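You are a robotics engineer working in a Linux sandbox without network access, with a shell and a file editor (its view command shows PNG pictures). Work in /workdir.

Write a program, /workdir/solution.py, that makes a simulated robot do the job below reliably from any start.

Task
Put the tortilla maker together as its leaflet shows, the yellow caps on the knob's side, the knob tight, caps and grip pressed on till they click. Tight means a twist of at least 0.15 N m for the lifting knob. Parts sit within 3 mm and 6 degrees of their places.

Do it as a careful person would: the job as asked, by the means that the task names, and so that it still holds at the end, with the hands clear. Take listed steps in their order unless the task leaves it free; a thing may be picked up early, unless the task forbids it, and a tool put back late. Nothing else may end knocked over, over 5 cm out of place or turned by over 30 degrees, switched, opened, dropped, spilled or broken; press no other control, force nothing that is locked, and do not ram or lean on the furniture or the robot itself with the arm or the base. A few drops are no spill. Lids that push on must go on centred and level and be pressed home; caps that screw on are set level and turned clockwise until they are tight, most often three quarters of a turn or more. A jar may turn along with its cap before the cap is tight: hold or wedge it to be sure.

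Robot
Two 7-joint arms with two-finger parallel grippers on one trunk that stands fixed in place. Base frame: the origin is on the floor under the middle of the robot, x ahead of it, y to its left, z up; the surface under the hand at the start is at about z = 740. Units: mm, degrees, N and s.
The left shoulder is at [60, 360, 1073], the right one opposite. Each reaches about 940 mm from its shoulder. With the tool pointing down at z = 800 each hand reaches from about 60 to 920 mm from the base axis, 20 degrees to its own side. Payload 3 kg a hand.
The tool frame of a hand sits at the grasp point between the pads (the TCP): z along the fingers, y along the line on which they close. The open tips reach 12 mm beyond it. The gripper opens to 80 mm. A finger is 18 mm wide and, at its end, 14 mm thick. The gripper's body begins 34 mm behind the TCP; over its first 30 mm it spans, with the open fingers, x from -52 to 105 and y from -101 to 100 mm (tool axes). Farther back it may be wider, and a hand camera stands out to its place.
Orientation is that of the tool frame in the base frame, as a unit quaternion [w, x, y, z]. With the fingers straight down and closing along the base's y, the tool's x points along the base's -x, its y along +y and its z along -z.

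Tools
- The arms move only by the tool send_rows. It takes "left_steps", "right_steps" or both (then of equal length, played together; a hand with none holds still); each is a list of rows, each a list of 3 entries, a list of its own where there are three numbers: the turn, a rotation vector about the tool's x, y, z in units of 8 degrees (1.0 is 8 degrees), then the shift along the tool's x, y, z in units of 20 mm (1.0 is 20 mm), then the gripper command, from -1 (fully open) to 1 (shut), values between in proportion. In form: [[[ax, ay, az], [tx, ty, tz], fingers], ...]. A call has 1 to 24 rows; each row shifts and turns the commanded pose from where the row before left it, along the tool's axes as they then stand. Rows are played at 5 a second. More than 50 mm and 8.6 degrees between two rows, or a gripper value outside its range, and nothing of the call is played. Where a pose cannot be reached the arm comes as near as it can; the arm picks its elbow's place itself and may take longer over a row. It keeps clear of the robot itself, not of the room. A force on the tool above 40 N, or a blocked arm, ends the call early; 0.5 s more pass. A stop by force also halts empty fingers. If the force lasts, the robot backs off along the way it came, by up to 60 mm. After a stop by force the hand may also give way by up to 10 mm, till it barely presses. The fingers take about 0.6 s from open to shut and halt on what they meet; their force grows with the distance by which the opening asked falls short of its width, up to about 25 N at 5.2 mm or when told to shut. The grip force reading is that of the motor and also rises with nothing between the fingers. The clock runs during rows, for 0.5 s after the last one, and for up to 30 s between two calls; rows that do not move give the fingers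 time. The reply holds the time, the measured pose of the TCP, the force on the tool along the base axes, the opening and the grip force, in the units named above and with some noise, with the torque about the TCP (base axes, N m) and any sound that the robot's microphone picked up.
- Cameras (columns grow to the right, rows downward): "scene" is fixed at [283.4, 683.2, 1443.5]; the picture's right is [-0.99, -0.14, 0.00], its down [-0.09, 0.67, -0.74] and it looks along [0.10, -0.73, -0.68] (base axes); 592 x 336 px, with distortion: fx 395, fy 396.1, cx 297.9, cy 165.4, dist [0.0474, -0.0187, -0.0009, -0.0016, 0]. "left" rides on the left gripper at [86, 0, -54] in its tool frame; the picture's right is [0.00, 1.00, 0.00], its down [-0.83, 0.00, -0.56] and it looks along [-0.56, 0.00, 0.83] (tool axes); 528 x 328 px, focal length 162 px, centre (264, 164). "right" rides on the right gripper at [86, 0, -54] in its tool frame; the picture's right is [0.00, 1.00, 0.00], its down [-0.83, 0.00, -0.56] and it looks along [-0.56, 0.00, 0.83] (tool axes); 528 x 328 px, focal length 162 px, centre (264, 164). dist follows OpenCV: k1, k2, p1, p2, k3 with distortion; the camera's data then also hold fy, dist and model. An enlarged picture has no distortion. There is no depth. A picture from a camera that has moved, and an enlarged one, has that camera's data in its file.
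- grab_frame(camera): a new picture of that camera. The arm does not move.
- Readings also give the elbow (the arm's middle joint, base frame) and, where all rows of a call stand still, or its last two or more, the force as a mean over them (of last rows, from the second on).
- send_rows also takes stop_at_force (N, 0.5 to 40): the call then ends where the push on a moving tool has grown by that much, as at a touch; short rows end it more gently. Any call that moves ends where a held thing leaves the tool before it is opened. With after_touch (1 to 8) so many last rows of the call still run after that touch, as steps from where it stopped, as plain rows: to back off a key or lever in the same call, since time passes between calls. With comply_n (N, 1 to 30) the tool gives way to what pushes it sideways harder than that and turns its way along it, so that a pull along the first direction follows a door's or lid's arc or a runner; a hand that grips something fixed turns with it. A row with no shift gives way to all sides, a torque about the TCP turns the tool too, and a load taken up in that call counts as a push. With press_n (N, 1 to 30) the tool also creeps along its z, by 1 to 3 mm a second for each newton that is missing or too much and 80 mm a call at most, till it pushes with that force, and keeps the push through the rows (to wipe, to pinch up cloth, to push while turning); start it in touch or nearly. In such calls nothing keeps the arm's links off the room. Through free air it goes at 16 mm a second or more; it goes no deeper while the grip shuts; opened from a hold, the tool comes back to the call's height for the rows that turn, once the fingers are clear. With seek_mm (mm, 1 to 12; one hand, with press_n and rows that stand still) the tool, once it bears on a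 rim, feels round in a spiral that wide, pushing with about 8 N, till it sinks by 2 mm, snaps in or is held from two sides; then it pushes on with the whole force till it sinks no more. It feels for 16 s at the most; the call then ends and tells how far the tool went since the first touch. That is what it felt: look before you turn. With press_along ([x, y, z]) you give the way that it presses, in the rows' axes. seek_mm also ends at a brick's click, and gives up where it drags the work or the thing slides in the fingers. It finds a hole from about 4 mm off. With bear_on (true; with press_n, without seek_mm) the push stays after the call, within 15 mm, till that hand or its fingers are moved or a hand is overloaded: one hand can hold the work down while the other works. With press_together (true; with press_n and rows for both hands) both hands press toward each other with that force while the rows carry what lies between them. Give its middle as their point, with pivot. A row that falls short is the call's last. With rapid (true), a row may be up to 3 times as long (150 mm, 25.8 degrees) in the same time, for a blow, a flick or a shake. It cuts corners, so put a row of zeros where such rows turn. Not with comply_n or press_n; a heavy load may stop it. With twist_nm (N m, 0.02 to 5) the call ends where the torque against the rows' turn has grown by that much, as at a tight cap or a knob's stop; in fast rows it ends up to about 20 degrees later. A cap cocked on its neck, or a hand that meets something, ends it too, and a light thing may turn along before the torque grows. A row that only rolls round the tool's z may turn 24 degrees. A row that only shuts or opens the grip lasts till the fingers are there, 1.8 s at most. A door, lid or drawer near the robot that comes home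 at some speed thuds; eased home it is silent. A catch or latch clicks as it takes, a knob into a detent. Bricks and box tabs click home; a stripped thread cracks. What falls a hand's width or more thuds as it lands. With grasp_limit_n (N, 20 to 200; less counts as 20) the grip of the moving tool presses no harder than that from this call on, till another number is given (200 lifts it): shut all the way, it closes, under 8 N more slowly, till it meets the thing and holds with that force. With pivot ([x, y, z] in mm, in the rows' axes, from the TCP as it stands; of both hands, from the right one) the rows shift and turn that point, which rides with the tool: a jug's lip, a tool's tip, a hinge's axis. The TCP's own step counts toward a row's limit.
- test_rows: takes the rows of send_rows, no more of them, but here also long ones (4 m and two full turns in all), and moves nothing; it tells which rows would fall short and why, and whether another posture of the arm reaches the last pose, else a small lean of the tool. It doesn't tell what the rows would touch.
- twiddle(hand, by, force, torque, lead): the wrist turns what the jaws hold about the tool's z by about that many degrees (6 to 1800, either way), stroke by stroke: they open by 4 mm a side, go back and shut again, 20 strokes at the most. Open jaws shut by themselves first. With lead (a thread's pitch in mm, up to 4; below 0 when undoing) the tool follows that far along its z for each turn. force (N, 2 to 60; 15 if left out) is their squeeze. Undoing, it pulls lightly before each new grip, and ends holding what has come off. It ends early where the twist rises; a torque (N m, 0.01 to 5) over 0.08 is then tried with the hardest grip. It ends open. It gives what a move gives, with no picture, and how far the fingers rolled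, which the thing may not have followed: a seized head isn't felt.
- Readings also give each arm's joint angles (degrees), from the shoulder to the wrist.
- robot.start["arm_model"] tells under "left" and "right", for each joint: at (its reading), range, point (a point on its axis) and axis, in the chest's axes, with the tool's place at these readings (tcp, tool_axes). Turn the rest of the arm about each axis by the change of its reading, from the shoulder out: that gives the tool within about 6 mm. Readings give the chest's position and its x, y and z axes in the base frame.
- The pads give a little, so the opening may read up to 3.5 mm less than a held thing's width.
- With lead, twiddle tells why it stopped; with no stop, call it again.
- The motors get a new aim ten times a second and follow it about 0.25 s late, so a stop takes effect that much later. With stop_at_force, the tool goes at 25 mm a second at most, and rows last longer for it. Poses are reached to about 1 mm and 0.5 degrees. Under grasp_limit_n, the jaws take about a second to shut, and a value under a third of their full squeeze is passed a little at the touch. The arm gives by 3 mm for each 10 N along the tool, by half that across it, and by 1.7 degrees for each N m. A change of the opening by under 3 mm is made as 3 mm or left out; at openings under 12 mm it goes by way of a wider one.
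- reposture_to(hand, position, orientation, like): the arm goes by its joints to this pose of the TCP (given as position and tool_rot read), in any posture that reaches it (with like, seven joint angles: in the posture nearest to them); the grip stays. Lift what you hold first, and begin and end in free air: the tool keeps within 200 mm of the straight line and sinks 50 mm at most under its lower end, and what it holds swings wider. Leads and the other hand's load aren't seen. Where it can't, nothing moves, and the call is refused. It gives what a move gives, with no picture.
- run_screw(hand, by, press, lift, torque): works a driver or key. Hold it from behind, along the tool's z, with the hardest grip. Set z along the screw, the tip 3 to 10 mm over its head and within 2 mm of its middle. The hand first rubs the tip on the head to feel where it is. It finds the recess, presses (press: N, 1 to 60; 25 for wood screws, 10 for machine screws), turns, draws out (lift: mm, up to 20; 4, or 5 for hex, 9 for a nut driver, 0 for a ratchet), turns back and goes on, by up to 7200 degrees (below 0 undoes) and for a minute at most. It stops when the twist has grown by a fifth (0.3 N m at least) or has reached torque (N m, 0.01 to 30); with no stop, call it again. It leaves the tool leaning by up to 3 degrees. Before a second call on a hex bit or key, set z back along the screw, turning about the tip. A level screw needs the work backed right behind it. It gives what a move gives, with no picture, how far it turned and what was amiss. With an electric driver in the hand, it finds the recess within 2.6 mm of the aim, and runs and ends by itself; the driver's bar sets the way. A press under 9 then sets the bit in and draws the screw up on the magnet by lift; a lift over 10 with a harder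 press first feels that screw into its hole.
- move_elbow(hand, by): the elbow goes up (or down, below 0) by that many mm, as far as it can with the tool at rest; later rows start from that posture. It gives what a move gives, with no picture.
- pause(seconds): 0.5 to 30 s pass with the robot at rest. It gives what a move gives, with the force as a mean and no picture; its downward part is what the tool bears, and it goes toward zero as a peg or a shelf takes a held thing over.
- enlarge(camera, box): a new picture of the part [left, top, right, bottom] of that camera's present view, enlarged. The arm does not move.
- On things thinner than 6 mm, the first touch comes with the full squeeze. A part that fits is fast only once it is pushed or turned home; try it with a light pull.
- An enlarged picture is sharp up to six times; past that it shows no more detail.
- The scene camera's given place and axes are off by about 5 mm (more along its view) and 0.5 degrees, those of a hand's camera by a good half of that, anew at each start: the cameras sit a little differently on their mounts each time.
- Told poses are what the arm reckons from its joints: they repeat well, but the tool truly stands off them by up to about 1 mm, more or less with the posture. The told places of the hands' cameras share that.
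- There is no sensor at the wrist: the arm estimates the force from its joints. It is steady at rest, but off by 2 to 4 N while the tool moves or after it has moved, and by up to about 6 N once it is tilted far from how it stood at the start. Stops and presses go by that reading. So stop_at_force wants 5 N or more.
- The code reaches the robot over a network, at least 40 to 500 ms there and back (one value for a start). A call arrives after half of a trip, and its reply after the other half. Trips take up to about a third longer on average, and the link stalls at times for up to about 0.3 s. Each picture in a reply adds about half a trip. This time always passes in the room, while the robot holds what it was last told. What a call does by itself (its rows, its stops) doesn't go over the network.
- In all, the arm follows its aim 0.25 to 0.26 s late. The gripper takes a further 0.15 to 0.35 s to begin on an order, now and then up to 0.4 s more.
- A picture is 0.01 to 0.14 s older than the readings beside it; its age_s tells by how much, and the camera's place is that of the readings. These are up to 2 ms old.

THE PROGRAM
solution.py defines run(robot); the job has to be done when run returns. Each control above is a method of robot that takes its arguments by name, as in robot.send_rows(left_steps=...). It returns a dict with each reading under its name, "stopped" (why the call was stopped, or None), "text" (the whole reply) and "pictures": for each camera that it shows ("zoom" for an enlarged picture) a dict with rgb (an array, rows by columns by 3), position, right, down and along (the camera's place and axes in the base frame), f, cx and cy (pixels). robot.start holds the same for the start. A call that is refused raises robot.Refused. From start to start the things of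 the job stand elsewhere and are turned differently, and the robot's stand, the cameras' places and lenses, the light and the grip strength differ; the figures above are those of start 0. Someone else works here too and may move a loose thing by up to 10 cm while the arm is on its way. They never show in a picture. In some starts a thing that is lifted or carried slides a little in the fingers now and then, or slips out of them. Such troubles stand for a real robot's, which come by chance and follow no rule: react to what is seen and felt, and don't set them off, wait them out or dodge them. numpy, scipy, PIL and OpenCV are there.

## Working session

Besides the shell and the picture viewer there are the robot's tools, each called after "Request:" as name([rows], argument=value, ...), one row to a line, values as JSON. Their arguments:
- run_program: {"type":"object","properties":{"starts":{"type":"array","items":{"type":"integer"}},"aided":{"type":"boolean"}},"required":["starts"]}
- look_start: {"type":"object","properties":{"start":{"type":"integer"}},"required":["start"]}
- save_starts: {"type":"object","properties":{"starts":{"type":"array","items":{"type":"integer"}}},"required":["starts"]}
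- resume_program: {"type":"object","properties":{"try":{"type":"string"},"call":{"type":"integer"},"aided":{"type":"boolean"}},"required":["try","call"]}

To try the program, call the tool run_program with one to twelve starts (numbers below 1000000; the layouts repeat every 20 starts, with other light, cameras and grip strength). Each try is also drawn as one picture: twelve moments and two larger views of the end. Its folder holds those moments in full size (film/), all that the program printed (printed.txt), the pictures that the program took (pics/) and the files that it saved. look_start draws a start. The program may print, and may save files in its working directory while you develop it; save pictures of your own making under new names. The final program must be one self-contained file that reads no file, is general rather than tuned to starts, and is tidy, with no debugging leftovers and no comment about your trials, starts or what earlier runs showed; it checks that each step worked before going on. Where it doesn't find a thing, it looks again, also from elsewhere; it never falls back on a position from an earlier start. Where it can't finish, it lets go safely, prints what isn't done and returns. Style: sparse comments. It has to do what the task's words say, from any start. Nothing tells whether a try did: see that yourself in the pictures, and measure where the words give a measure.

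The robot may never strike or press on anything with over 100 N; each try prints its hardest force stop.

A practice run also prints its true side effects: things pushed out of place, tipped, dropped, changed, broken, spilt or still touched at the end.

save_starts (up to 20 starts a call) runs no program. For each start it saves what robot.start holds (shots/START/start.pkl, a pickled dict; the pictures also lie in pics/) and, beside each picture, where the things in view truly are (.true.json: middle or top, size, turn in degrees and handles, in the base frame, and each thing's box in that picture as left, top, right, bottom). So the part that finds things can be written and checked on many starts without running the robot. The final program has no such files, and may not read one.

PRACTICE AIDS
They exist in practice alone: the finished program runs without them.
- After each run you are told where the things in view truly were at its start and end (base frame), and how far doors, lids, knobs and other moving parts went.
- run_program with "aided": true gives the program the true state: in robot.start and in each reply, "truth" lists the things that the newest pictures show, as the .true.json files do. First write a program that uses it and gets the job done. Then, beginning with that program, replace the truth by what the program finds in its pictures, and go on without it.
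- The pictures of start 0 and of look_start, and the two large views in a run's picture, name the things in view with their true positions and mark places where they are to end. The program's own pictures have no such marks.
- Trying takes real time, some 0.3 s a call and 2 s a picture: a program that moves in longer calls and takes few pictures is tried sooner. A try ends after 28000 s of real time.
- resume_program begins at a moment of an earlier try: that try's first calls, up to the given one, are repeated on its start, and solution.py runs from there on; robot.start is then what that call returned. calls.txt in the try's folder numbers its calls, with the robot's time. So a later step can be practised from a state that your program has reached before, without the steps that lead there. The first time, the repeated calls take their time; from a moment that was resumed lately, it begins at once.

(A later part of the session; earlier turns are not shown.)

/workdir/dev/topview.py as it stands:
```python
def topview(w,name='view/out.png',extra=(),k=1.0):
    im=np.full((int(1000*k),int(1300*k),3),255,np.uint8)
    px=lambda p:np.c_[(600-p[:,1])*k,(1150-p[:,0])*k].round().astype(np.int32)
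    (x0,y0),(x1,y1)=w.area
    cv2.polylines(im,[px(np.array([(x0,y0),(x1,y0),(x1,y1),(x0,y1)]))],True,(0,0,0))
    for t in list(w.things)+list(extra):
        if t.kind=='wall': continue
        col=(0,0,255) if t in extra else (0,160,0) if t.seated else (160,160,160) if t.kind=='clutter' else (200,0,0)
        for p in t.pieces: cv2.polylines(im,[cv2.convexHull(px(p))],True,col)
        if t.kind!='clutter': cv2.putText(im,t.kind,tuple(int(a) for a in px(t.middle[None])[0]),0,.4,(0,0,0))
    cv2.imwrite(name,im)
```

```bash
cd /workdir && cat src/g_look.py src/i_skill.py
```

```text
# ---------------------------------------------------------------- looking

TILES = [(x, y, x + 0.5, y + 0.5) for x in (0, 0.5) for y in (0, 0.4)]
FLAT = (3, 3, 0, 0, 0, 3)  # the freedom of a thing that slides on a level surface
STUBBY = ("short post", "tall post", "cap", "knob")
WANTED = [["leaflet"], ["base"], ["liner"], ["plate"], ["lever"], ["holder"], ["rest"],
          ["tall post", "short post"] * 2, ["grip"], ["knob"], ["cap"] * 2, ["pin"] * 2]


def scan(arm, sway):
    """Pictures of this arm's half of the table."""
    views = []
    for far, y in ((False, 370), (False, 110), (True, 110), (True, 370)):
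        x = np.clip(table_area(views)[0, 0] + 330, 540, 700) if far else 400
        arm.travel(pinch((x - sway, (y - sway) * SIDE[arm.side], TABLE + 320), 0, 12))
        arm.rest()
        views += [arm.look(box=box) for box in TILES]
        if arm.tint is None and len(views) > len(TILES):
            arm.tint = table_tint(views)
            for view in views:
                view.tint = arm.tint
    arm.park()
    return views


def identify(world, views, groups, levels=(0,)):
    """Adds the things that are missing from the world, where the views show them."""
    for group in groups:
        while missing := [k for k in dict.fromkeys(group) if len(world.all(k)) < group.count(k)]:
            thing, score = max((search(views, k, world.around(), world.area, levels) for k in missing), key=lambda r: r[1])
            log("found", missing, thing and thing.kind, thing and thing.middle, score)  # DEV
            if score < 0.42:
                break
            world.things.append(thing)
            if (level := grounded(thing)) is not None:
                thing.pose = level
            if thing.kind == "leaflet":
                world.area[1, 0] = min(1020, thing.pose[0, 3] + 90)
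            if thing.kind == "rest":
                world.things += [Thing(kind, thing.pose @ T) for kind, T in ON_REST if not world.all(kind)]


def above(arm, point, height):
    """Poses that put the camera straight above a point."""
    return [pinch(point + height * Z, yaw, 20) @ shift(-arm.mount[:3, 3]) for yaw in range(0, 360, 30)]


def sight_in(arm, views):
    """Corrects the camera's aim, and these views of it, by looking at the base from all round."""
    base, around = arm.world.base, []
    poses = [T for T in above(arm, base.middle - 40 * X, 290)[::2] if arm.effort(T, arm.opening) < 9]
    for T in sorted(poses, key=lambda T: arm.chain.solve(T)[0][6]):
        arm.travel(T)
        arm.rest()
        around.append(arm.look(base.points))
    arm.park()
    arm.fit_mount(around + sharpest(views, base, 4), base)
    for view in views + around:
        view.pose = view.hand.pose @ arm.mount
    return around


def find_base(world, scans):
    views = sum(scans.values(), [])
    world.area = table_area(views) + [(8, 8), (0, 0)]
    world.things = [Thing("wall", shift(0, world.area[0, 1], 0), Shape().block((-400, -300, 0), (1500, -33, 2000), 2000))]
    identify(world, views, WANTED[:2])
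    if not world.all("base"):
        raise Failed("the base is nowhere to be seen")
    views = [view for arm, own_views in scans.items() for view in sight_in(arm, own_views)]
    follow_base(world, views)
    sides = [support(views, notch_shape(), world.base.pose @ turn(Z, a), tolerance=1.5) for a in (0, 180)]
    log("notch", sides)  # DEV
    if abs(sides[0] - sides[1]) < 0.2:
        raise Failed("the base's notch is nowhere to be seen")
    world.base.pose = world.base.pose @ turn(Z, 180 * np.argmax(sides))


def survey(world, afresh=False):
    """Looks over the whole table and brings what is known of it up to date."""
    for arm in world.arms.values():
        arm.park()
    sway = next(world.sways)
    scans = {arm: scan(arm, sway) for arm in world.arms.values()}
    views = sum(scans.values(), [])
    world.things = [t for t in world.things if t.kind != "clutter"]
    if afresh:
        find_base(world, scans)
    dump_views(world, views)  # DEV
    forget_moved(world, views)
    follow_base(world, views)
    identify(world, views, WANTED)
    identify(world, views, WANTED, (6, 22, 44))
    world.things += clutter(views, world.around(), world.area)
    missing = [kind for group in WANTED[1:] for kind in group if len(world.all(kind)) < group.count(kind)]
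    if missing:
        raise Failed(f"the {missing[0]} is nowhere to be seen")


def is_there(views, thing, known):
    """False where the views show other colours in the thing's place."""
    points = thing.points[::3]
    points = points + 0.3 * (points.mean(0) - points) if thing.kind != "pin" else apply(thing.pose, np.outer(span(5, 1) + 9, X))
    screens, seen = screens_for(thing, known), []
    for view in views:
        uv = view.project(points)
        shown = view.inside(uv) & ~hidden(points, view.pose[:3, 3], view.screens, 4) & ~hidden(points, view.pose[:3, 3], screens)
        if shown.any():
            seen += view.mask(COLOUR[thing.kind])[tuple(uv[shown].round().astype(int).T[::-1])].tolist()
    return len(seen) < len(points) / 2 or np.mean(seen) > 0.6


def forget_moved(world, views, centre=None):
    parts = [t for t in world.around() if t.kind in GRASPS and not t.seated]
    gone = [t for t in parts if (centre is None or np.linalg.norm(t.middle - centre) < 260) and not is_there(views, t, world.around())]
    world.things = [t for t in world.things if t not in gone]
    log("gone", [t.kind for t in gone]) if gone else None  # DEV
    return gone


def joined(things):
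    """One shape for things that move together, in the frame of the first."""
    whole = Shape()
    for thing in things:
        whole.join(thing.shape, inv(things[0].pose) @ thing.pose)
    return Thing(things[0].kind, things[0].pose, whole)


def follow_base(world, views):
    """Finds the base again, with all that is fitted to it, wherever it has been shifted."""
    whole = joined(world.assembly)
    views, sigma = sharpest(views, whole, 8), (8, 8, 0, 0, 0, 8)
    T, score = fit(views, whole.shape, whole.pose, sigma, (6, 3, 1.5))
    if score < 0.6:
        moves = moves_about(shift(whole.middle), span(112, 8), span(112, 8), 0, 0, 0, span(44, 4))
        for move in moves[np.argsort(-sweep(views, whole.shape, whole.pose, moves, 4))[:8]]:
            T, score = max((T, score), fit(views, whole.shape, move @ whole.pose, sigma, (8, 5, 3, 1.5)), key=lambda r: r[1])
    log("follow_base", score, distance(T, whole.pose), angle(T, whole.pose))  # DEV
    if score < 0.35:
        raise Failed("the base is nowhere to be seen")
    world.carry(T @ inv(whole.pose))


def peer(arm, point, also):
    """Brings the camera straight above a point, if it can without the fingers hiding another one."""
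    hiding = lambda T: max(0, -T[:2, 0] @ unit((also - point)[:2]) - 0.5)
    arm.travel(min(above(arm, point, 130), key=lambda T: arm.effort(T, arm.opening) + angle(T, arm.aim) / 90 + 6 * hiding(T)))
    arm.rest()


def near(point, reach):
    return point + reach * np.vstack([np.eye(3), -np.eye(3)])


def refit(world, views, thing, sigma, axes=None, start=None, known=None):
    """The thing's pose in close views, and how well they bear it out."""
    screens, reaches = screens_for(thing, known or world.things), (3, 1.5, 0.8, 0.5)
    start = thing.pose if start is None else start
    T, score = fit(views, thing.shape, start, sigma, reaches, screens, axes)
    if score < 0.7:
        wider = fit(views, thing.shape, start, 2 * np.array(sigma), (9, 6, 4) + reaches, screens, axes)
        T, score = max((T, score), wider, key=lambda r: r[1])
    show(world, views, thing, T, score, screens)  # DEV
    return T, score


def see_held(arm, views=None):
    """Measures how the part sits in the fingers. Its tilt is only taken up where it has clearly changed."""
    world, thing, freedom = arm.world, arm.held, (3, 1, 3, 1, 5, 1)
    views = views or [arm.look(apply(arm.pose @ arm.hold, thing.shape.skin))]
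    tool = views[-1].hand.pose
    thing.pose = tool @ arm.hold
    T, score = refit(world, views, thing, freedom, tool)
    if score < 0.7:
        wide = views + [arm.look(np.vstack([near(point, 25) for point in thing.points[::9]]))]
        moves = moves_about(tool, span(14, 2), 0, span(14, 2), 0, span(60, 3), 0)
        best = moves[np.argsort(-sweep(wide, thing.shape, thing.pose, moves, 1))[:3]]
        T, score = max([(T, score)] + [refit(world, wide, thing, freedom, tool, move @ thing.pose) for move in best], key=lambda r: r[1])
    if score < 0.45:
        raise Failed(f"the {thing.kind} does not sit in the fingers as it should")
    if thing.kind in STUBBY and angle(T, thing.pose) < 3:
        T = refit(world, views, thing, (3, 1, 3, 0, 0, 0), tool, shift(T[:3, 3] - thing.pose[:3, 3]) @ thing.pose)[0]
    thing.pose, arm.hold = T, inv(tool) @ T


# ---------------------------------------------------------------- handling parts

def inspect(arm, thing):
    """Measures a loose part from close by, and makes sure that it and its neighbours are where they were."""
    world = arm.world
    arm.rest()
    if forget_moved(world, [arm.look(box=(0, 0, 1, 1))], thing.middle):
        raise Failed("something has been moved")
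    views = [arm.look(thing.points)]
    level = grounded(thing)
    start, freedom = (thing.pose, (3, 3, 0.7, 0.5, 0.5, 3)) if level is None else (level, FLAT)
    fits = [refit(world, views, thing, freedom, start=start @ other) for other in [UPRIGHT] + LOOKALIKES.get(thing.kind, [])]
    shown = lambda T: thing.shape.edges[views[0].outline(thing.shape, T, screens_for(thing, world.things))[0], 14].sum()
    T, score = max([(fits[0][0], fits[0][1] + 0.03)] + fits[1:], key=lambda r: (r[1] - 0.4) * shown(r[0]))
    log("inspect", thing.kind, [(round(s, 2), round(shown(U))) for U, s in fits], T[:3, 3] - thing.pose[:3, 3], angle(T, thing.pose))  # DEV
    if score < 0.45:
        world.things.remove(thing)
        raise Failed(f"the {thing.kind} is not where it was")
    same, thing.pose = alike(thing.kind, T, thing.pose, 5, 7), T
    if not same:
        raise Failed(f"the {thing.kind} lies differently")


def close_on(thing, grasp, loose=True):
    arm, world = grasp.arm, grasp.arm.world
    log("take", thing.kind, arm.side, thing.middle, grasp.cost, rotvec(grasp.tool))  # DEV
    thing.pose = grasp.start
    world.misses.append((arm, thing.pose @ grasp.tool))
    arm.other.park()
    arm.fingers(grasp.width + SLACK)
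    arm.travel(raised(backed(thing.pose @ grasp.tool, 25), 25))
    if loose:
        inspect(arm, thing)
    arm.go(backed(thing.pose @ grasp.tool, 25), 60)
    left = advance(arm, 25 * arm.aim[:3, 2], 9, 25)
    if left < 2.5 or advance(arm, left * arm.aim[:3, 2], 9, 8) < 3:
        arm.fingers(0)
    log("closed", arm.gap, arm.read("grasp_force"), arm.read("force"))  # DEV
    if not -4 < arm.gap - grasp.width < 2:
        if loose:
            world.things.remove(thing)
        raise Failed(f"the fingers missed the {thing.kind}")
    world.misses.pop()


def take(thing, grasp):
    arm = grasp.arm
    close_on(thing, grasp)
    arm.held, arm.hold, arm.entry, arm.origin = thing, inv(arm.aim) @ thing.pose, None, thing.pose
    arm.go(raised(arm.aim, 30), 50)
    arm.rest()
    see_held(arm)


def release(arm, width):
    thing, arm.held = arm.held, None
    if thing:
        thing.pose = arm.pose @ arm.hold
    arm.fingers(width + SLACK)
    arm.go(backed(arm.aim, 25), 60)
    arm.go(raised(arm.aim, 25), 100)


def see_base(world, views):
    """Measures the base with its posts. Once the plate hides most of it, its height is taken as known."""
    base, firm = world.base, [t for t in world.assembly if t.kind in ("base", "short post", "tall post")]
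    others = [t for t in world.things if t not in firm]
    covered = any(t.kind == "plate" for t in world.assembly)
    start = shift(*base.pose[:2, 3], np.median(world.heights)) @ turn(Z, heading(base.pose[:3, 0]))
    T, score = refit(world, views, joined(firm), FLAT if covered else (3, 3, 2, 0.3, 0.3, 3), start=start, known=others)
    if score < 0.45:
        raise Failed("the base is not where it was")
    if not covered:
        world.heights.append(T[2, 3])
    world.carry(T @ inv(base.pose))


def align(arm, seat, gap, focus=None, anchor=None):
    """Brings the held part to the gap before its seat, seeing both in the same pictures.

    anchor is the mating part, a point on it, and where that point belongs on the base."""
    world, thing = arm.world, arm.held
    for _ in range(5):
        arm.rest()
        thing.pose = arm.pose @ arm.hold
        close = [] if focus is None else [near(apply(thing.pose, focus), 26)]
        views = [arm.look(points) for points in [world.base.points, thing.points] + close]
        see_held(arm, views[1:])
        see_base(world, views)
        goal = world.base.pose @ seat @ inv(arm.hold)
        if anchor:
            mate, point, place = anchor
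            seen = refit(world, views, mate, (1, 1, 0, 0, 0, 0.3))[0]
            error = apply(inv(world.base.pose) @ seen, point) - place
            goal = shift(world.base.pose[:3, :3] @ (error - error @ unit(gap) * unit(gap))) @ goal
            log("anchor", apply(inv(world.base.pose) @ seen, point) - place)  # DEV
        if arm.room(goal, arm.gap) < -0.5 or arm.chain.solve(goal, passes=1)[0] is None:
            raise Failed(f"the {thing.kind} has slid too far in the fingers")
        T = shift(world.base.pose[:3, :3] @ gap) @ goal
        settled = distance(T, arm.aim) < 1.3 and angle(T, arm.aim) < 1
        log("align", thing.kind, "daim", T[:3, 3] - arm.aim[:3, 3], angle(T, arm.aim), "hold", arm.hold[:3, 3], "base", world.base.pose[:3, 3], rotvec(world.base.pose))  # DEV
        arm.go(T, 30, stop_at_force=10)
        if settled:
            return
    raise Failed(f"the {thing.kind} does not hold still")


def advance(arm, way, force, speed=15):
    """Moves till the push has grown by the force. Returns how much of the way is left."""
    start = arm.pose
    offset = arm.aim @ inv(start)
    if arm.line(shift(way) @ arm.aim, speed, stop_at_force=force):
        arm.aim = offset @ arm.pose
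    left = float((start[:3, 3] + way - arm.pose[:3, 3]) @ unit(way))
    log("advance", way, "moved", arm.pose[:3, 3] - start[:3, 3], "left", left, arm.read("force"), bool(arm.world.state["stopped"]))  # DEV
    return left


def press(arm, direction, force, rows=4, **options):
    start = arm.pose  # DEV
    along = (direction @ arm.pose[:3, :3]).tolist()
    arm.world.play({arm: [arm.aim] * rows}, press_n=force, press_along=along, **options)
    log("press", options, "moved", arm.pose[:3, 3] - start[:3, 3], arm.read("force"), brief(arm.world.state))  # DEV


def check_seat(arm, thing, seat, limit=3.0, turn_limit=4.0):
    """Looks whether a part that has been let go lies in its seat."""
    world = arm.world
    arm.rest()
    views = [arm.look(world.base.points), arm.look(thing.points)]
    see_base(world, views)
    thing.pose, score = refit(world, views, thing, (2, 2, 2, 2, 2, 2))
    goal = world.base.pose @ seat
    thing.seated = False  # DEV
    log("check", thing.kind, score, apply(inv(world.base.pose), thing.middle) - apply(seat, thing.shape.middle), rotvec(inv(goal) @ thing.pose))  # DEV
    if score < 0.45 or not alike(thing.kind, thing.pose, goal, limit, turn_limit):
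        raise Failed(f"the {thing.kind} is not in its place")
    thing.seated = True


def set_down(arm, grasp):
    arm.travel(raised(grasp.goal, 25) @ inv(arm.hold))
    arm.rest()
    see_held(arm)
    arm.go(raised(grasp.goal, 6) @ inv(arm.hold), 40)
    advance(arm, -7.5 * Z, 6, 10)
    release(arm, grasp.width)


def best_of(plans):
    return min(((thing, plan) for thing, plan in plans if plan), key=lambda p: p[1].cost, default=(None, None))


def plan_clearing(world, things):
    """A loose part that keeps the hands from one of these, and a way to move it off."""
    others = [t for t in world.around() if t.kind in GRASPS and not t.seated]
    for thing, other in itertools.product(things, others):
        if other is not thing and other.clearance(thing.points) < 40 and picks(world, thing, [other]):
            if grasp := plan_stopover(world, None, other, picks(world, other)):
                return other, grasp
    return None, None


def rake(world, thing):
    """Draws a low part that the fingers can't get around into the open, under the tips of the shut fingers."""
    points, others = thing.points, world.around([thing])
    top = np.r_[thing.middle[:2], points[np.linalg.norm((points - thing.middle)[:, :2], axis=1) < 20, 2].max()]
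    room = lambda way: min([t.clearance(points + way + 3 * Z) for t in others] + [((points + way)[:, :2] - world.area[0]).min()])
    ways = [length * turn(Z, a)[:3, 0] for length in (15, 30, 45, 70) for a in range(0, 360, 15)]
    ways = [way for way in ways if min(room(share * way) for share in (0.25, 0.5, 0.75, 1)) > min(room(0), 2) - 2]
    way = max(ways, key=lambda way: min(room(way), 32) - np.linalg.norm(way) / 10, default=0 * X)
    cost = lambda arm, T: sum(arm.effort(shift(step) @ T, 0, [thing]) for step in (0 * Z, 40 * Z, way))
    arm, T = min(((arm, pinch(top + 11 * Z, yaw)) for arm in world.arms.values() for yaw in range(0, 360, 15)), key=lambda o: cost(*o))
    log("rake", thing.kind, top, way, room(0), room(way), arm.side, cost(arm, T))  # DEV
    if way.any() and np.isfinite(cost(arm, T)):
        arm.other.park()
        arm.fingers(0)
        arm.travel(raised(T, 20))
        advance(arm, -24 * Z, 6, 10)
        arm.line(shift(way - 1.2 * Z) @ arm.aim, 20, stop_at_force=14)
        arm.go(raised(arm.aim, 45), 60)


def fetch(world, task):
    """Picks up a part and brings it before one of its seats. Returns the grasp and that seat."""
    for _ in range(5):
        options = {thing: picks(world, thing) for thing in world.loose(task.kind)}
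        thing, grasp = best_of((t, plan_placing(world, task, t, grasps)) for t, grasps in options.items())
        limit = grasp.cost - 3 if grasp else np.inf
        moved, move = best_of((t, plan_stopover(world, task, t, grasps, limit)) for t, grasps in options.items() if grasps and limit > 10)
        if not grasp and not move:
            moved, move = plan_clearing(world, [t for t in options if np.ptp(t.points[:, 2]) > 42 or t.shape.is_large])
        if move:
            take(moved, move)
            set_down(move.arm, move)
        elif grasp:
            seat = inv(world.base.pose) @ grasp.goal
            take(thing, grasp)
            grasp.arm.travel(world.base.pose @ shift(task.entry) @ seat @ inv(grasp.arm.hold))
            grasp.arm.entry = grasp.arm.aim
            return grasp, seat
        else:
            break
    for thing, grasps in options.items():
        if not grasps and np.ptp(thing.points[:, 2]) < 50:
            rake(world, thing)
        world.things.remove(thing)
    raise Failed(f"no way to bring the {task.kind} to its place")
```

```bash
cd /workdir && cat src/j_steps.py
```

```text
# ---------------------------------------------------------------- the leaflet's steps

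ROLLS = [turn(X, a) for a in (0, -12, 12, -24, 24)]
HINGES = {"plate": (103, 57), "lever": (-103, 80)}
LEVELS = {"plate": 24, "lever": 69}
FAR_ENDS = {"plate": (55, -51, 0), "lever": (0, 155, 0)}
PUSH_FITS = {"cap": (18, 11.5), "grip": (60, 24)}  # length, and how far it goes over its mate
STUD = shift(55, -51, 44)
SPIRAL = np.array([0.3 * np.sqrt(k) * np.array([0, np.sin(2.4 * k), np.cos(2.4 * k)]) for k in range(18)])


def fit_liner(world):
    grasp, seat = fetch(world, Task("liner", [shift(0, 0, 20)], 25 * Z))
    arm, thing = grasp.arm, grasp.arm.held
    align(arm, seat, 10 * Z)
    advance(arm, -9.5 * Z, 6, 10)
    corners = [(1.6, 1.6, 0), (1.6, -1.6, 0), (-1.6, -1.6, 0), (-1.6, 1.6, 0), (0, 0, 0)]
    world.play({arm: [shift(world.base.pose[:3, :3] @ corner) @ arm.aim for corner in corners for _ in range(3)]})
    release(arm, grasp.width)
    check_seat(arm, thing, seat, 2, 1.2)


def fit_post(world, kind, y):
    holes = [shift(x, y, 8) for x in (-26, 26)]
    holes = [hole for hole in holes if all(distance(world.base.pose @ hole, t.pose) > 5 for t in world.assembly)]
    grasp, seat = fetch(world, Task(kind, [hole @ twin for hole in holes for twin in twins(kind)], 36 * Z, (0, 0, 18)))
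    arm, thing = grasp.arm, grasp.arm.held
    align(arm, seat, 20 * Z, (0, 0, 0))
    if advance(arm, -23 * Z, 7, 10) > 5:
        press(arm, -Z, 15, seek_mm=2)
    release(arm, grasp.width)
    check_seat(arm, thing, seat, 3.5)
    thing.pose = world.base.pose @ seat


def draw_base_near(world):
    """Draws the base toward the robot by a post, where its far end is out of easy reach."""
    way = min(world.base.pose[0, 3] - 630, world.base.points[:, 0].min() - world.area[0, 0])
    while way > 15 and min(t.clearance(world.base.points - (way + 5) * X) for t in world.around(world.assembly)) < 3:
        way -= 5
    if way <= 15:
        return
    post = min((t for t in world.assembly if "post" in t.kind), key=lambda t: t.pose[0, 3])
    grasp = cheapest(picks(world, post), [shift(-way * X) @ post.pose], lambda g, goal: strain(g, goal, world.assembly))
    if not grasp:
        return
    close_on(post, grasp, loose=False)
    left = advance(grasp.arm, -way * X, 22, 25)
    world.carry(shift((left - way) * X))
    release(grasp.arm, grasp.width)
    grasp.arm.rest()
    see_base(world, [grasp.arm.look(world.base.points)])


def nudge(arm, move):
    """A very small level move, repeated till the readings show it."""
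    goal = move @ arm.pose
    for _ in range(5):
        way, twist = (goal - arm.pose)[:3, 3] * (1, 1, 0), rotvec(goal @ inv(arm.pose))[2]
        way[np.abs(way) < 0.3] = 0
        if not way.any() and abs(twist) < 0.2:
            break
        arm.go(shift(arm.aim[:3, 3] + 0.7 * way) @ turn(Z, 0.8 * twist) @ shift(-arm.aim[:3, 3]) @ arm.aim, 15, stop_at_force=10)


def true_up(world, kind):
    """Sets the plate or the lever straight, with its hole in line with those of the posts."""
    thing, (y, z), seat = world.all(kind)[0], HINGES[kind], shift(LEVELS[kind] * Z)
    grasp = easiest(world, thing)
    arm, marks = grasp.arm, np.array([(0, y, 0), FAR_ENDS[kind]])
    arm.other.park()
    for rounds_left in range(4, -1, -1):
        end = apply(world.base.pose, (0, y + 15 * np.sign(y), z + 15))
        peer(arm, end, world.base.middle)
        views = [arm.look(world.base.points), arm.look(near(end, 42))]
        see_base(world, views)
        start = world.base.pose @ seat @ shift((inv(world.base.pose) @ thing.pose)[:3, 3] * (1, 1, 0))
        thing.pose, score = refit(world, views, thing, FLAT, start=start)
        at_hinge, at_end = apply(inv(world.base.pose @ seat) @ thing.pose, marks) - marks
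        log("true_up", thing.kind, score, at_hinge, at_end)  # DEV
        if abs(at_hinge[1]) < 0.5 and np.linalg.norm(at_end) < 1.2 or not rounds_left:
            break
        close_on(thing, dataclasses.replace(grasp, start=thing.pose), loose=False)
        nudge(arm, world.base.pose @ seat @ inv(thing.pose))
        release(arm, grasp.width)
        thing.pose = world.base.pose @ seat
    if score < 0.4 or np.linalg.norm([at_hinge, at_end], axis=1).max() > 2.8:
        raise Failed(f"the {kind} does not lie straight")


def fit_plate(world):
    """The plate only just fits between the posts, so it passes the tall ones at a distance and the short ones leaning on the tall."""
    grasp, seat = fetch(world, Task("plate", [shift(LEVELS["plate"] * Z)], 90 * Z))
    arm, thing = grasp.arm, grasp.arm.held
    align(arm, seat, 84 * Z, (0, 100, 30))
    for aside, drop in ((4.5, 22), (-6.5, 22), (1.6, 34)):
        arm.go(shift(aside * world.base.pose[:3, 1]) @ arm.aim, 10)
        if advance(arm, -drop * Z, 8, 20) > 4:
            raise Failed("the plate does not go between the posts")
    advance(arm, -7.5 * Z, 8, 10)
    release(arm, grasp.width)
    check_seat(arm, thing, seat, 6, 2)


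def fit_lever(world):
    grasp, seat = fetch(world, Task("lever", [shift(LEVELS["lever"] * Z)], 43 * Z))
    arm, thing = grasp.arm, grasp.arm.held
    align(arm, seat, 35 * Z, (0, -103, 5))
    advance(arm, -29 * Z, 8, 25)
    advance(arm, -7.5 * Z, 8, 10)
    release(arm, grasp.width)
    check_seat(arm, thing, seat, 6, 2)


def thread_pin(arm, pin, seat):
    """Feeds the pin in short steps, following the base, and tries a little aside where it catches on a rim."""
    world = arm.world
    offset = (inv(world.base.pose) @ arm.aim @ arm.hold)[:3, 3] - seat[:3, 3]
    out, centre, catches = offset[0], offset * (0, 1, 1), 0

    def feed(out):
        arm.line(world.base.pose @ shift(out * X + centre + SPIRAL[catches]) @ seat @ inv(arm.hold), 10, stop_at_force=6)
        f, st, b = arm.read("force"), bool(world.state["stopped"]), world.base.pose  # DEV
        pin.pose = arm.pose @ arm.hold
        see_base(world, [arm.look(world.base.points)])
        rel = inv(world.base.pose @ shift(seat[:3, 3])) @ pin.pose  # DEV
        log("feed", out, catches, "head", rel[:3, 3], "F", f @ b[:3, :3], st, "base", apply(inv(b) @ world.base.pose, seat[:3, 3]) - seat[:3, 3], angle(b, world.base.pose))  # DEV
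        return (inv(world.base.pose) @ pin.pose)[0, 3] - seat[0, 3]

    while catches < len(SPIRAL):
        if catches:
            feed(out - 2.5)
        aim = min(out + 6, 0.7)
        out = feed(aim)
        if out < aim - 3:
            catches += 1
        elif aim > 0:
            return
        else:
            centre, catches = 0.9 * (centre + SPIRAL[catches]), 0
    raise Failed("the pin does not go through")


def nearest(world, point):
    """The fitted part that is closest to a point of the base."""
    return min((t for t in world.assembly if t.seated), key=lambda t: np.linalg.norm(t.middle - apply(world.base.pose, point)))


def post_anchor(world, side, y, z):
    post, hole = nearest(world, (26 * side, y, 45)), np.array([36 * side, y, z])
    return post, apply(inv(post.pose) @ world.base.pose, hole), hole


def fit_pin(world, hinge):
    y, z = HINGES[hinge]
    seat = shift(-54, y, z)
    if pin := started(world, "pin", seat, -X, 72):
        grasp = easiest(world, pin)
        close_on(pin, grasp, loose=False)
        grasp.arm.hold = inv(grasp.arm.aim) @ pin.pose
    else:
        true_up(world, hinge)
        grasp, seat = fetch(world, Task("pin", [seat @ roll for roll in ROLLS], -100 * X))
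        pin = grasp.arm.held
        align(grasp.arm, seat, -93 * X, (103, 0, 0), post_anchor(world, -1, y, z))
    thread_pin(grasp.arm, pin, seat)
    release(grasp.arm, grasp.width)
    check_seat(grasp.arm, pin, seat)


def best_stroke(arm, goal):
    """The yaw at which the hand best begins its clockwise strokes on the knob, and how long they can be."""
    knobs, yaws = arm.world.all("knob"), range(360, 0, -10)
    poses = [goal @ backed(pinch(GRASPS["knob"][0][0], yaw), 4) for yaw in yaws]
    rolls = [arm.chain.solve(T, passes=1)[0][6] if arm.effort(T, 28 + SLACK, knobs) < 12 else np.nan for T in poses]
    joined = np.abs(np.diff(rolls * 2)) < 25
    way, _, yaw = max((10 * int(np.cumprod(joined[k:k + 13]).sum()) - 20, -abs(np.nan_to_num(rolls[k]) + 55), yaws[k] - 10) for k in range(36))
    return yaw, way


def tighten(arm, turns):
    """Screws the knob down in strokes till the fingers feel a lasting twist against them."""
    world, top = arm.world, arm.aim
    way = best_stroke(arm, world.base.pose @ STUD)[1]
    idle, felt = [arm.read("wrist_torque")[2]], [0.0]

    def roll(degrees, step, **options):
        path = between(arm.aim, backed(arm.aim, -degrees / 200) @ turn(Z, degrees), int(np.ceil(abs(degrees) / step)))
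        world.play({arm: path}, **options)
        return arm.read("wrist_torque")[2] - np.mean(idle)

    for turned in np.arange(0, turns + 3, way / 360):
        if turned < turns - 1.5:
            roll(way, 22 if turned else 8, twist_nm=0.35)
        while turned >= turns - 1.5 and angle(arm.aim, top) < way - 20:
            felt.append(roll(15, 8))
            if felt[-1] > 0.2 or np.mean(felt[-2:]) > 0.13:
                twist = np.mean([roll(1.5, 1) for _ in range(8)])
                log("twist", turned, turns, np.array(felt[-3:]), twist, np.mean(idle))  # DEV
                if twist > 0.18:
                    return
        arm.fingers(28 + SLACK)
        roll(-angle(arm.aim, top), 22)
        top = backed(top, -way / 360 * (turned < turns))
        arm.go(top)
        idle.append(arm.read("wrist_torque")[2])
        arm.fingers(0)
        if not 24 < arm.gap < 30:
            break
    raise Failed("the knob does not get tight")


def started(world, kind, seat, direction, reach):
    """The loose part, if any, that is on its way into the seat already."""
    for thing in world.loose(kind):
        offset = (inv(world.base.pose) @ thing.pose)[:3, 3] - seat[:3, 3]
        out = offset @ direction
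        if -4 < out < reach and alike(kind, thing.pose, world.base.pose @ shift(out * direction) @ seat, 5, 15):
            return thing
    return None


def fit_knob(world):
    goal = world.base.pose @ STUD
    strokes = {arm: best_stroke(arm, goal) for arm in world.arms.values()}
    log("strokes", list(strokes.values()))  # DEV

    def begins_stroke(grasp, pose):
        yaw, way = strokes[grasp.arm]
        return way > 40 and angle(pose @ grasp.tool, goal @ pinch((0, 0, 0), yaw)) < 5

    if knob := started(world, "knob", STUD, Z, 9):
        arm = max(strokes, key=lambda a: strokes[a][1])
        close_on(knob, Grasp(arm, pinch((0, 0, 24), strokes[arm][0]), 28, 0, start=shift(knob.pose[:3, 3] - goal[:3, 3]) @ goal))
    else:
        grasp, seat = fetch(world, Task("knob", [STUD @ turn(Z, a) for a in range(0, 360, 10)], 30 * Z, filter=begins_stroke))
        arm, knob = grasp.arm, grasp.arm.held
        align(arm, seat, 16 * Z, (0, 0, -5), (world.all("plate")[0], (55, -51, 31), (55, -51, 55)))
        if advance(arm, -13 * Z, 6, 8) > 5.5:
            raise Failed("the knob does not go over the stud")
        knob.pose, arm.held = arm.pose @ arm.hold, None
    tighten(arm, knob.pose[2, 3] - (world.base.pose @ STUD)[2, 3])
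    knob.pose = world.base.pose @ STUD
    release(arm, 28)
    check_seat(arm, knob, STUD)


def best_prop(arm, point, direction, beside, tilts=(0, 15, 30, 42)):
    """The cost of pushing on a point with the side of the shut fingers, and the pose for it."""
    options = []
    for sense, tilt, roll in itertools.product((1, -1), tilts, span(30, 15)):
        T = shift(point) @ turn(direction, roll) @ pinch((0, 0, 0), heading(sense * direction), -sense * tilt)
        T = T @ shift(9 * sense, 0, -10 if tilt else -4)
        cost = arm.effort(shift(-5 * direction) @ T, 0, beside=beside) + ((tilt - 15) / 15) ** 2 + (roll / 20) ** 2
        if np.isfinite(cost):
            cost += arm.effort(raised(shift(-12 * direction) @ T, 40), 0, beside=beside)
        options.append((cost, T))
    return min(options, key=lambda o: o[0])


def prop(arm, point, direction, **options):
    """Sets the shut fingers against a point."""
    cost, T = best_prop(arm, point, direction, arm.other.read("joint angles"), **options)
    if np.isinf(cost):
        raise Failed(f"no way for the {arm.side} hand to push")
    arm.fingers(0)
    arm.travel(shift(-12 * direction) @ T)
    advance(arm, 13 * direction, 6, 10)


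def squeeze(arm, direction):
    """Presses both hands toward each other, harder and harder, till what lies between them snaps."""
    world, helper = arm.world, arm.other
    apart = distance(arm.pose, helper.pose)
    for _ in range(16):
        pushes = np.array([-arm.read("force"), helper.read("force")]) @ direction
        log("squeeze", pushes, apart - distance(arm.pose, helper.pose), arm.read("force"))  # DEV
        if "snap" in world.heard or pushes.min() > 29 or pushes.max() > 34 or distance(arm.pose, helper.pose) < apart - 12:
            break
        if SKIP and arm.gap > 5 and pushes.min() > 6: break  # DEV
        uneven = np.clip(0.15 * (pushes[1] - pushes[0]), -1.5, 1.5)
        world.play({hand: between(hand.aim, shift((step + uneven) * direction) @ hand.aim, 2) for hand, step in ((arm, 1.8), (helper, -1.8))})
    world.play({hand: between(hand.aim, hand.pose, 5) for hand in (arm, helper)})


def withdraw(arm, direction):
    arm.go(shift(-8 * direction) @ arm.aim, 30)
    arm.go(raised(shift(-12 * direction) @ arm.aim, 45), 80)


def push_fit(world, kind, seat, anchor, mate, back):
    """Slides a cap or the grip onto its mate and presses it home, while the other hand backs the mate."""
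    length, depth = PUSH_FITS[kind]
    out, costs = seat[:3, 0], {}
    inward = -world.base.pose[:3, :3] @ out
    if any(t.seated and distance(t.pose, world.base.pose @ seat) < 8 for t in world.all(kind)):
        return

    def backing(grasp, goal):
        q = grasp.arm.chain.solve(goal @ grasp.tool)[0]
        key = (grasp.arm, *np.round(q / 10))
        if key not in costs:
            costs[key] = best_prop(grasp.arm.other, apply(mate.pose, back), -inward, q)[0]
        return costs[key]

    world.heard = ""
    if thing := started(world, kind, seat, out, depth - 3):
        grasp = easiest(world, thing, backing)
        arm = grasp.arm
        close_on(thing, grasp, loose=False)
        arm.hold = inv(arm.aim) @ thing.pose
        prop(arm.other, apply(mate.pose, back), -inward)
    else:
        grasp, seat = fetch(world, Task(kind, [seat @ roll for roll in ROLLS], (depth + 20) * out, extra=backing))
        arm, thing = grasp.arm, grasp.arm.held
        prop(arm.other, apply(mate.pose, back), -inward)
        align(arm, seat, (depth + 12) * out, (-8, 0, 0), anchor)
        slide_on(arm, inward, depth)
    thing.pose, arm.held = arm.pose @ arm.hold, None
    squeeze(arm, inward)
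    thing.pose, thing.seated = world.base.pose @ seat, "snap" in world.heard
    release(arm, grasp.width)
    if not thing.seated:
        prop(arm, apply(thing.pose, (length + 2) * X), inward, tilts=[0])
        squeeze(arm, inward)
        thing.seated = "snap" in world.heard
        withdraw(arm, inward)
    withdraw(arm.other, -inward)
    arm.other.park()
    if not thing.seated:
        raise Failed(f"the {kind} did not click")
    arm.rest()
    see_base(world, [arm.look(world.base.points)])


def slide_on(arm, inward, depth):
    """From 12 mm before the mate's end, slides the held part over it, trying a little aside where it catches."""
    start, axes, backed_at = shift(9 * inward) @ arm.aim, (arm.aim @ arm.hold)[:3, :3], arm.other.pose
    for aside in 1.8 * SPIRAL:
        arm.go(shift(axes @ aside) @ start, 15)
        left = advance(arm, (depth + 0.5) * inward, 7, 8) + (arm.other.pose - backed_at)[:3, 3] @ inward
        if left < depth / 2 - 2:
            return
    raise Failed(f"the {arm.held.kind} does not go on")


def fit_cap(world, hinge):
    y, z = HINGES[hinge]
    push_fit(world, "cap", shift(37.5, y, z), post_anchor(world, 1, y, z), nearest(world, (-3, y, z)), (0, 0, 0))


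def fit_grip(world):
    lever = world.all("lever")[0]
    push_fit(world, "grip", shift(0, 125, 80) @ turn(Z, 90), (lever, (0, 149, 11), (0, 149, 80)), lever, (0, -118, 11))


def get_ready(world):
    for arm in world.arms.values():
        arm.park()
        arm.calibrate()
    survey(world, afresh=True)


TRIES = 10
STEPS = [
    ("finding the parts", get_ready),
    ("the liner", fit_liner),
    ("the first short post", fit_post, "short post", 103),
    ("drawing the base into reach", draw_base_near),
    ("the second short post", fit_post, "short post", 103),
    ("the first tall post", fit_post, "tall post", -103), ("the second tall post", fit_post, "tall post", -103),
    ("drawing the base into reach", draw_base_near),
    ("the plate", fit_plate), ("the plate's pin", fit_pin, "plate"),
    ("the knob", fit_knob), ("straightening the plate", true_up, "plate"),
    ("the lever", fit_lever), ("the lever's pin", fit_pin, "lever"),
    ("the first cap", fit_cap, "plate"), ("the second cap", fit_cap, "lever"),
    ("the grip", fit_grip), ("straightening the lever", true_up, "lever"),
]


def put_away(arm):
    """Draws a held part back from the work and lays it on the table."""
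    world, thing = arm.world, arm.held
    if arm.entry is not None and arm.line(arm.entry, 15, stop_at_force=7):
        return release(arm, arm.gap)
    grasp = Grasp(arm, inv(arm.hold), arm.gap, 0, goal=arm.origin)
    try:
        return set_down(arm, plan_stopover(world, None, thing, [grasp]) or grasp)
    except Failed:
        if not arm.held:
            raise
    for spot in free_spots(world, thing)[:1]:
        arm.travel(shift(spot + (thing.shape.size + 20) * Z - arm.aim[:3, 3]) @ arm.aim)
    advance(arm, (TABLE + 14 - arm.aim[2, 3]) * Z, 6, 15)
    return release(arm, arm.gap)


def clear_hands(world):
    """Frees both hands and takes them away from the work."""
    for arm in sorted(world.arms.values(), key=lambda a: a.held is not None):
        arm.line(arm.pose, 30)
        if not arm.held and arm.room(arm.pose, arm.gap) < 14:
            release(arm, arm.gap if arm.opening == 0 and arm.gap > 3 else arm.opening - SLACK)
    for arm in sorted(world.arms.values(), key=lambda a: a.held is not None):
        if arm.held:
            put_away(arm)
        arm.park()


def persist(world, step, *arguments):
    """Tries a step several times, clearing the hands and looking over the table anew in between."""
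    for attempt in range(TRIES):
        try:
            if attempt:
                clear_hands(world)
            if attempt and step is not get_ready:
                survey(world)
            return step(world, *arguments)
        except (Failed, world.robot.Refused) as error:
            trouble = error
            failed(world, error, attempt)  # DEV
    raise Failed(str(trouble))


def run(robot):
    robot = dev_robot(robot)  # DEV
    world, todo = World(robot), list(STEPS)
    todo = dev_restore(world)  # DEV
    try:
        while todo:
            checkpoint(world, len(STEPS) - len(todo))  # DEV
            persist(world, *todo[0][1:])
            todo.pop(0)
    except Failed as error:
        print(f"Stopped, because {error}. Not done: {', '.join(step[0] for step in todo)}.")
    for _ in range(3):
        try:
            return clear_hands(world)
        except (Failed, robot.Refused) as error:
            print(f"The hands are not clear yet: {error}.")
```

```bash
cd /workdir && cat src/h_plan.py; cat dev/off.py; cat dev/lg.sh; cat dev/ed.py
```

```text
# ---------------------------------------------------------------- choosing grasps

# Where each part is pinched: the points, best first, the yaws of the hand with the part's width there, and the pitches.
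POST_SIDES = {0: 30, 90: 20, 180: 30, 270: 20}
GRASPS = {
    "liner": ([(94.5, 0, 14)], {90: 7, 270: 7}, span(45, 15)),
    "short post": ([(0, 0, 54), (0, 0, 40), (0, 0, 27)], POST_SIDES, span(90, 15)),
    "tall post": ([(0, 0, 78), (0, 0, 56), (0, 0, 34)], POST_SIDES, span(90, 15)),
    "plate": ([(0, 3, 33), (0, -12, 33)], {90: 29.6, 270: 29.6}, span(30, 10)),
    "lever": ([(0, 5, 12), (0, -30, 12), (0, 40, 12)], {90: 30, 270: 30}, span(40, 10)),
    "pin": ([(7, 0, 0), (5, 0, 0)], {0: 18}, span(20, 10)),
    "cap": ([(12.5, 0, 0.6), (14, 0, 0.6), (5, 0, 0)], {180: 16.5}, span(60, 10)),
    "grip": ([(32, 0, 0), (44, 0, 0), (14, 0, 0)], {0: 26, 180: 26}, span(60, 15)),
    "knob": ([(0, 0, 20), (0, 0, 16)], {0: 28}, span(150, 15)),
}
# Further yaws, which only do for moving a part to a better place.
MAKESHIFTS = {"liner": {0: 29.4, 180: 29.4}, "pin": {180: 18}, "cap": {0: 16.5, 90: 17, 270: 17}, "knob": {180: 28}}
SLACK = 8  # how much wider than a part the fingers open around it


@dataclasses.dataclass
class Grasp:
    arm: Arm
    tool: np.ndarray  # in the part's frame
    width: float
    cost: float
    makeshift: bool = False
    start: np.ndarray = None  # the part's pose when it is taken
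    goal: np.ndarray = None


@dataclasses.dataclass
class Task:
    """Where a part is to go, in the frame of the base."""
    kind: str
    seats: list
    entry: np.ndarray  # from the seat to where the part is clear of it
    joint: tuple = None  # the point of the part that the camera should see
    extra: object = None  # a further cost of a grasp at its goal
    filter: object = None  # whether a grasp will do at its goal


def same_poses(thing):
    """The poses that the part can equally be said to have."""
    if thing.kind not in ROUND:
        return [max((thing.pose @ twin for twin in twins(thing.kind)), key=lambda T: round(T[2, 2], 1))]
    axis = ROUND[thing.kind]
    level = min((thing.pose @ turn(axis, a) for a in span(90, 0.5)), key=lambda T: abs(T[2, 1]))
    return [level @ turn(axis, a) for a in range(0, 360, 30)]


def all_grasps(world, kind):
    points, widths, pitches = GRASPS[kind]
    sides = {**widths, **MAKESHIFTS.get(kind, {})}
    for arm, (k, point), yaw, pitch, way in itertools.product(world.arms.values(), enumerate(points), sides, pitches, (3, 5.5, 8)):
        endwise = kind == "cap" and yaw % 180
        if not endwise or k == pitch == 0:
            tool = backed(pinch(SHAPES[kind].middle if endwise else point, yaw, pitch), way)
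            yield Grasp(arm, tool, sides[yaw], min((pitch / 30) ** 2, 5) + (way - 3) / 2.5 + 1.5 * k, yaw not in widths)


def strain(grasp, pose, ignore=()):
    """The effort of holding a part that is at this pose, and of getting to and from it."""
    T = pose @ grasp.tool
    if T[2, 2] > -0.45 or abs(T[2, 1]) > 0.55:
        return np.inf
    cost = grasp.arm.effort(T, grasp.width + SLACK, ignore)
    if np.isfinite(cost):
        cost += 0.3 * grasp.arm.effort(raised(backed(T, 25), 25), grasp.width + SLACK, ignore)
        cost += min(grasp.arm.chain.solve(grasp.arm.lifted(raised(T, 50), 60), passes=1)[1], 10)
    return cost + (lean(T[:3, 2], -Z) / 40) ** 2


def picks(world, thing, ignore=()):
    """The ways to take a part where it lies, the easiest first. Those like one that has failed count as harder."""
    options = []
    for grasp, start in itertools.product(all_grasps(world, thing.kind), same_poses(thing)):
        cost = grasp.cost + strain(grasp, start, ignore)
        if np.isfinite(cost):
            T = start @ grasp.tool
            cost += 3 * sum(arm is grasp.arm and distance(T, U) < 30 and angle(T, U) < 25 for arm, U in world.misses)
            options.append(dataclasses.replace(grasp, cost=cost, start=start))
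    return sorted(options, key=lambda g: g.cost)


def easiest(world, thing, extra=lambda grasp, pose: 0):
    """The best grasp on a part that is not lifted; a hand that is near it is preferred."""
    grasps = [g for g in picks(world, thing) if not g.makeshift]
    if grasp := cheapest(grasps, [thing.pose], lambda g, pose: distance(g.arm.aim, pose) / 100 + extra(g, g.start)):
        return grasp
    raise Failed(f"no way to take hold of the {thing.kind}")


def placing_cost(world, task, thing, grasp, goal):
    T, entry = goal @ grasp.tool, shift(world.base.pose[:3, :3] @ task.entry)
    if grasp.makeshift or lean(T[:3, 2], -Z) > 47 or task.filter and not task.filter(grasp, goal):
        return np.inf
    cost = strain(grasp, goal, [thing])
    if np.isinf(cost) or np.isinf(strain(grasp, entry @ goal, [thing])):
        return np.inf
    if task.joint is not None:
        screens = [s for t in world.assembly for s in t.solids]
        cost += 4 * hidden(apply(goal, [task.joint]), (T @ grasp.arm.mount)[:3, 3], screens)[0]
    return cost + 8 * (lean(T[:3, 2], -Z) > 33) + (task.extra(grasp, goal) if task.extra else 0)


def cheapest(grasps, goals, price, limit=np.inf):
    best = None
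    for grasp, goal in itertools.product(grasps, goals):
        if grasp.cost >= limit:
            break
        cost = grasp.cost + price(grasp, goal)
        if cost < limit:
            best, limit = dataclasses.replace(grasp, cost=cost, goal=goal), cost
    return best


def plan_placing(world, task, thing, grasps):
    return cheapest(grasps, [world.base.pose @ seat for seat in task.seats], functools.partial(placing_cost, world, task, thing))


def free_spots(world, thing):
    """Places on the bare table, the roomiest and most central first."""
    (x0, y0), (x1, _) = world.area
    spots = np.array([(x, y, TABLE + 2) for x in np.arange(x0 + 50, x1 - 150, 25) for y in np.arange(y0 + 100, 350, 25)])
    room = np.minimum(clearances(spots, [s for t in world.around([thing]) for s in t.solids]), spots[:, 0] - x0)
    room -= thing.shape.size / 2
    worth = np.minimum(room, 60) - 0.15 * np.linalg.norm(spots[:, :2] - (480, 0), axis=1)
    chosen = []
    for k in np.argsort(-worth):
        if room[k] > 12 and all(np.linalg.norm(spots[k] - spot) > 90 for spot in chosen):
            chosen.append(spots[k])
    return [spot - 2 * Z for spot in chosen[:10]]


def landings(thing):
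    """The stances in which a part can be set down, each with the tilt from which it then has to settle."""
    stances = range(3 if "post" in thing.kind else 1)
    if thing.kind not in ROUND or max(T[2, 2] for T in same_poses(thing)) > 0.95:
        return [(probes(thing.kind, stance)[0], 0) for stance in stances]
    tilts = [(0, 0), (15, 15), (-15, 15)] + ([(105, 40), (-105, 40)] if thing.kind == "knob" else [(30, 30), (-30, 30)])
    return [(on_floor(thing.shape, turn(Y, pitch)), tilt) for pitch, tilt in tilts]


def plan_stopover(world, task, thing, grasps, limit=np.inf):
    """A way to set the part down so that it can then be taken to its seat, or at least be stood up."""
    every, stances = list(all_grasps(world, thing.kind)), landings(thing)
    onward = sorted((p for g in every if task and g.cost < 3 and (p := plan_placing(world, task, thing, [g]))), key=lambda g: g.cost)
    righting = [dataclasses.replace(g, cost=40) for g in every[2::3] if lean(g.tool[:3, 2], -Z) > 38
                and lean(g.tool[:3, 2], -Z) < 63 and apply(stances[0][0] @ g.tool, hand_shape(30).skin)[:, 2].min() > 0]
    best, price = None, lambda g, pose: strain(g, pose, [thing])
    for spot in free_spots(world, thing) if onward or not task else ():
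        for (stance, tilt), yaw in itertools.product(stances, range(0, 360, 30)):
            pose = shift(spot) @ turn(Z, yaw) @ stance
            second = cheapest(onward + righting, [pose], price, limit) if task else None
            later = tilt / 4 + (second.cost if second else 80 * bool(task))
            if first := cheapest(grasps, [pose], price, limit - later):
                limit = first.cost + later
                best = dataclasses.replace(first, cost=limit)
        if best and limit < 25:
            break
    return best


import glob
for f in sorted(glob.glob('/workdir/src/*.py'))+['/workdir/dev/devtools.py']: exec(compile(open(f).read(),f,'exec'))
class Fake:
    start={}; Refused=Exception; n=0; clock=0; t0=time.time()
SPY=Fake()
def log(*a): print(*a)
def show(*a): pass
def load(run,k): return restore(Fake(),f'/workdir/runs/{run}/cp_{k}.pkl')
def load(run,k):
    global CP
    d=pickle.load(open(f'/workdir/runs/{run}/cp_{k}.pkl','rb')); CP=((run,k),d); r=Fake(); r.start=d['start']
    w=World(r); dev_restore(w); return w
_load=load
def load(run,k):
    w=_load(run,k) if not isinstance(k,str) else None
    if w is None:
        global CP
        d=pickle.load(open(f'/workdir/runs/{run}/cp_{k}.pkl','rb')); CP=((run,0),d); r=Fake(); r.start=d['start']; w=World(r); dev_restore(w)
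    d=CP[1]; w.state.update(d.get('state',{}))
    for h,(i,hold,e) in d.get('held',{}).items(): a=w.arms[h]; a.held,a.hold,a.entry=w.things[i],hold,e
    return w
def why(arm,q0,q1):
    w=arm.world; worst={}
    for q in np.linspace(q0,q1,30):
        T=arm.chain.forward(q)[0]
        for t in w.around():
            for n,c in (('hand',t.clearance(apply(T,hand_shape(round(arm.gap)).skin))),('links',t.clearance(*arm.links(q))),('held',t.clearance(apply(T@arm.hold,arm.held.shape.skin)) if arm.held else 99)):
                if c<14: worst[n,t.kind]=round(min(c,worst.get((n,t.kind),99)))
        c=arm.apart(q,arm.other.read('joint angles'))
        if c<14: worst['arm']=round(min(c,worst.get('arm',99)))
    return worst
exec(open('/workdir/dev/topview.py').read())
def load_views(path):
    d=pickle.load(open(path,'rb')); out=[]
    for p in d['views']:
        v=View(dict(rgb=cv2.imdecode(p['png'],1),f=p['f'],cx=p['c'][0],cy=p['c'][1]),p['pose'],Thing('hand',p['tool'],hand_shape(p['gap']))); v.tint=p['tint']; out.append(v)
    return out,unpack_things(d['things']),d['area']
def sheet(ims,cols=3,name='out'):
    ims=list(ims)
    while len(ims)%cols: ims.append(np.zeros_like(ims[0]))
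    cv2.imwrite(f'/workdir/view/{name}.png',np.vstack([np.hstack(ims[i:i+cols]) for i in range(0,len(ims),cols)]))
def reason(arm,T,opening,ignore=()):
    w=arm.world; q,cost=arm.chain.solve(T,passes=1)
    if q is None: return 'ik'
    if arm.apart(q,arm.other.home_joints)<15: return 'apart'
    pieces=hand_shape(round(opening)).pieces; c,s=arm.links(q)
    for n,p,r in (('fing',apply(T,np.vstack(pieces[:6])),0),('body',apply(T,np.vstack(pieces[6:])),2),('wrist',c[:3],s[:3]+10),('fore',c[3:-1],s[3:-1]+10),('elbow',c[-1:],s[-1:]+10)):
        if (p[:,2]-r).min()-TABLE<.8: return n+'-table'
        for t in w.around(ignore):
            if (d:=t.clearance(p,r))<.8: return f'{n}-{t.kind[:5]}{d:.0f}'
    return f'{arm.effort(T,opening,ignore):.0f}'
def table(w,thing,pose=None,way=3,ignore=(),k=0):
    pose=max(same_poses(thing),key=lambda T:T[2,2]) if pose is None else pose
    point,widths,pitches=GRASPS[thing.kind]; point=point[k]
    for arm in w.arms.values():
        for yaw,width in widths.items():
            o=[]
            for p in pitches:
                T=pose@backed(pinch(point,yaw,p),way)
                if T[2,2]<=-.45 and abs(T[2,1])<=.55: o.append(f'{p:.0f}:'+reason(arm,T,width+8,ignore))
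            if o: print(' ',arm.side[0],yaw,' '.join(o))
def shot(run,n,w=None):
    """View of call n of a run (uses the calibrated mounts of w)"""
    import json
    w=w or load(run,1); raw=open(f'/workdir/runs/{run}/raw.txt').read(); i=raw.index(f'#{n} enlarge'); side='left' if "'left'" in raw[i:i+45] else 'right'
    first=int(re.match(r'#(\d+)',raw).group(1)); off=0
    gap=float(re.findall(side+r'_finger_gap: ([\d.]+)',raw[:i])[-1]); a=w.arms[side]
    f=sorted(glob.glob(f'/workdir/runs/{run}/pics/*_zoom.png'),key=lambda f:int(f.split('/')[-1].split('_')[0]))[len(re.findall(r'^#\d+ enlarge',raw[:i],re.M))][:-4]; p=json.load(open(f+'.json')); p['rgb']=cv2.imread(f+'.png')[:,:,::-1].copy()
    tool=told_pose(p)@inv(a.told_mount); v=View(p,tool@a.mount,Thing('hand',tool,hand_shape(round(gap)))); v.tint=a.tint; return v
#!/bin/bash
# lg.sh run [n] : tail of log without tracebacks
grep -v -E "\] found|^  |^$|weak fit" /workdir/runs/$1/log.txt | cut -c1-${3:-200} | tail -${2:-30}
import glob,re
def sub(old,new,count=1):
    hits=[p for p in glob.glob('/workdir/src/*.py')+['/workdir/dev/devtools.py'] if old in open(p).read()]
    assert len(hits)==1,(hits,old)
    s=open(hits[0]).read(); assert count==0 or s.count(old)==count,(s.count(old),old)
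    open(hits[0],'w').write(s.replace(old,new))
def redef(name,new):
    """replace def name (top-level or method, by indentation of new)"""
    ind=re.match(r' *',new.lstrip('\n')).group() if new.strip() else ('    ' if name.startswith('.') else '')
    name=name.lstrip('.')
    pat=re.compile(r'^'+ind+r'def '+name+r'\(.*\n(?:(?:'+ind+r' .*)?\n)*',re.M)
    hits=[p for p in glob.glob('/workdir/src/*.py') if pat.search(open(p).read())]
    assert len(hits)==1,(hits,name)
    s=open(hits[0]).read(); assert len(pat.findall(s))==1,name
    open(hits[0],'w').write(pat.sub(lambda m:(new.strip('\n')+m.group()[len(m.group().rstrip('\n')):]) if new.strip() else '',s))
```

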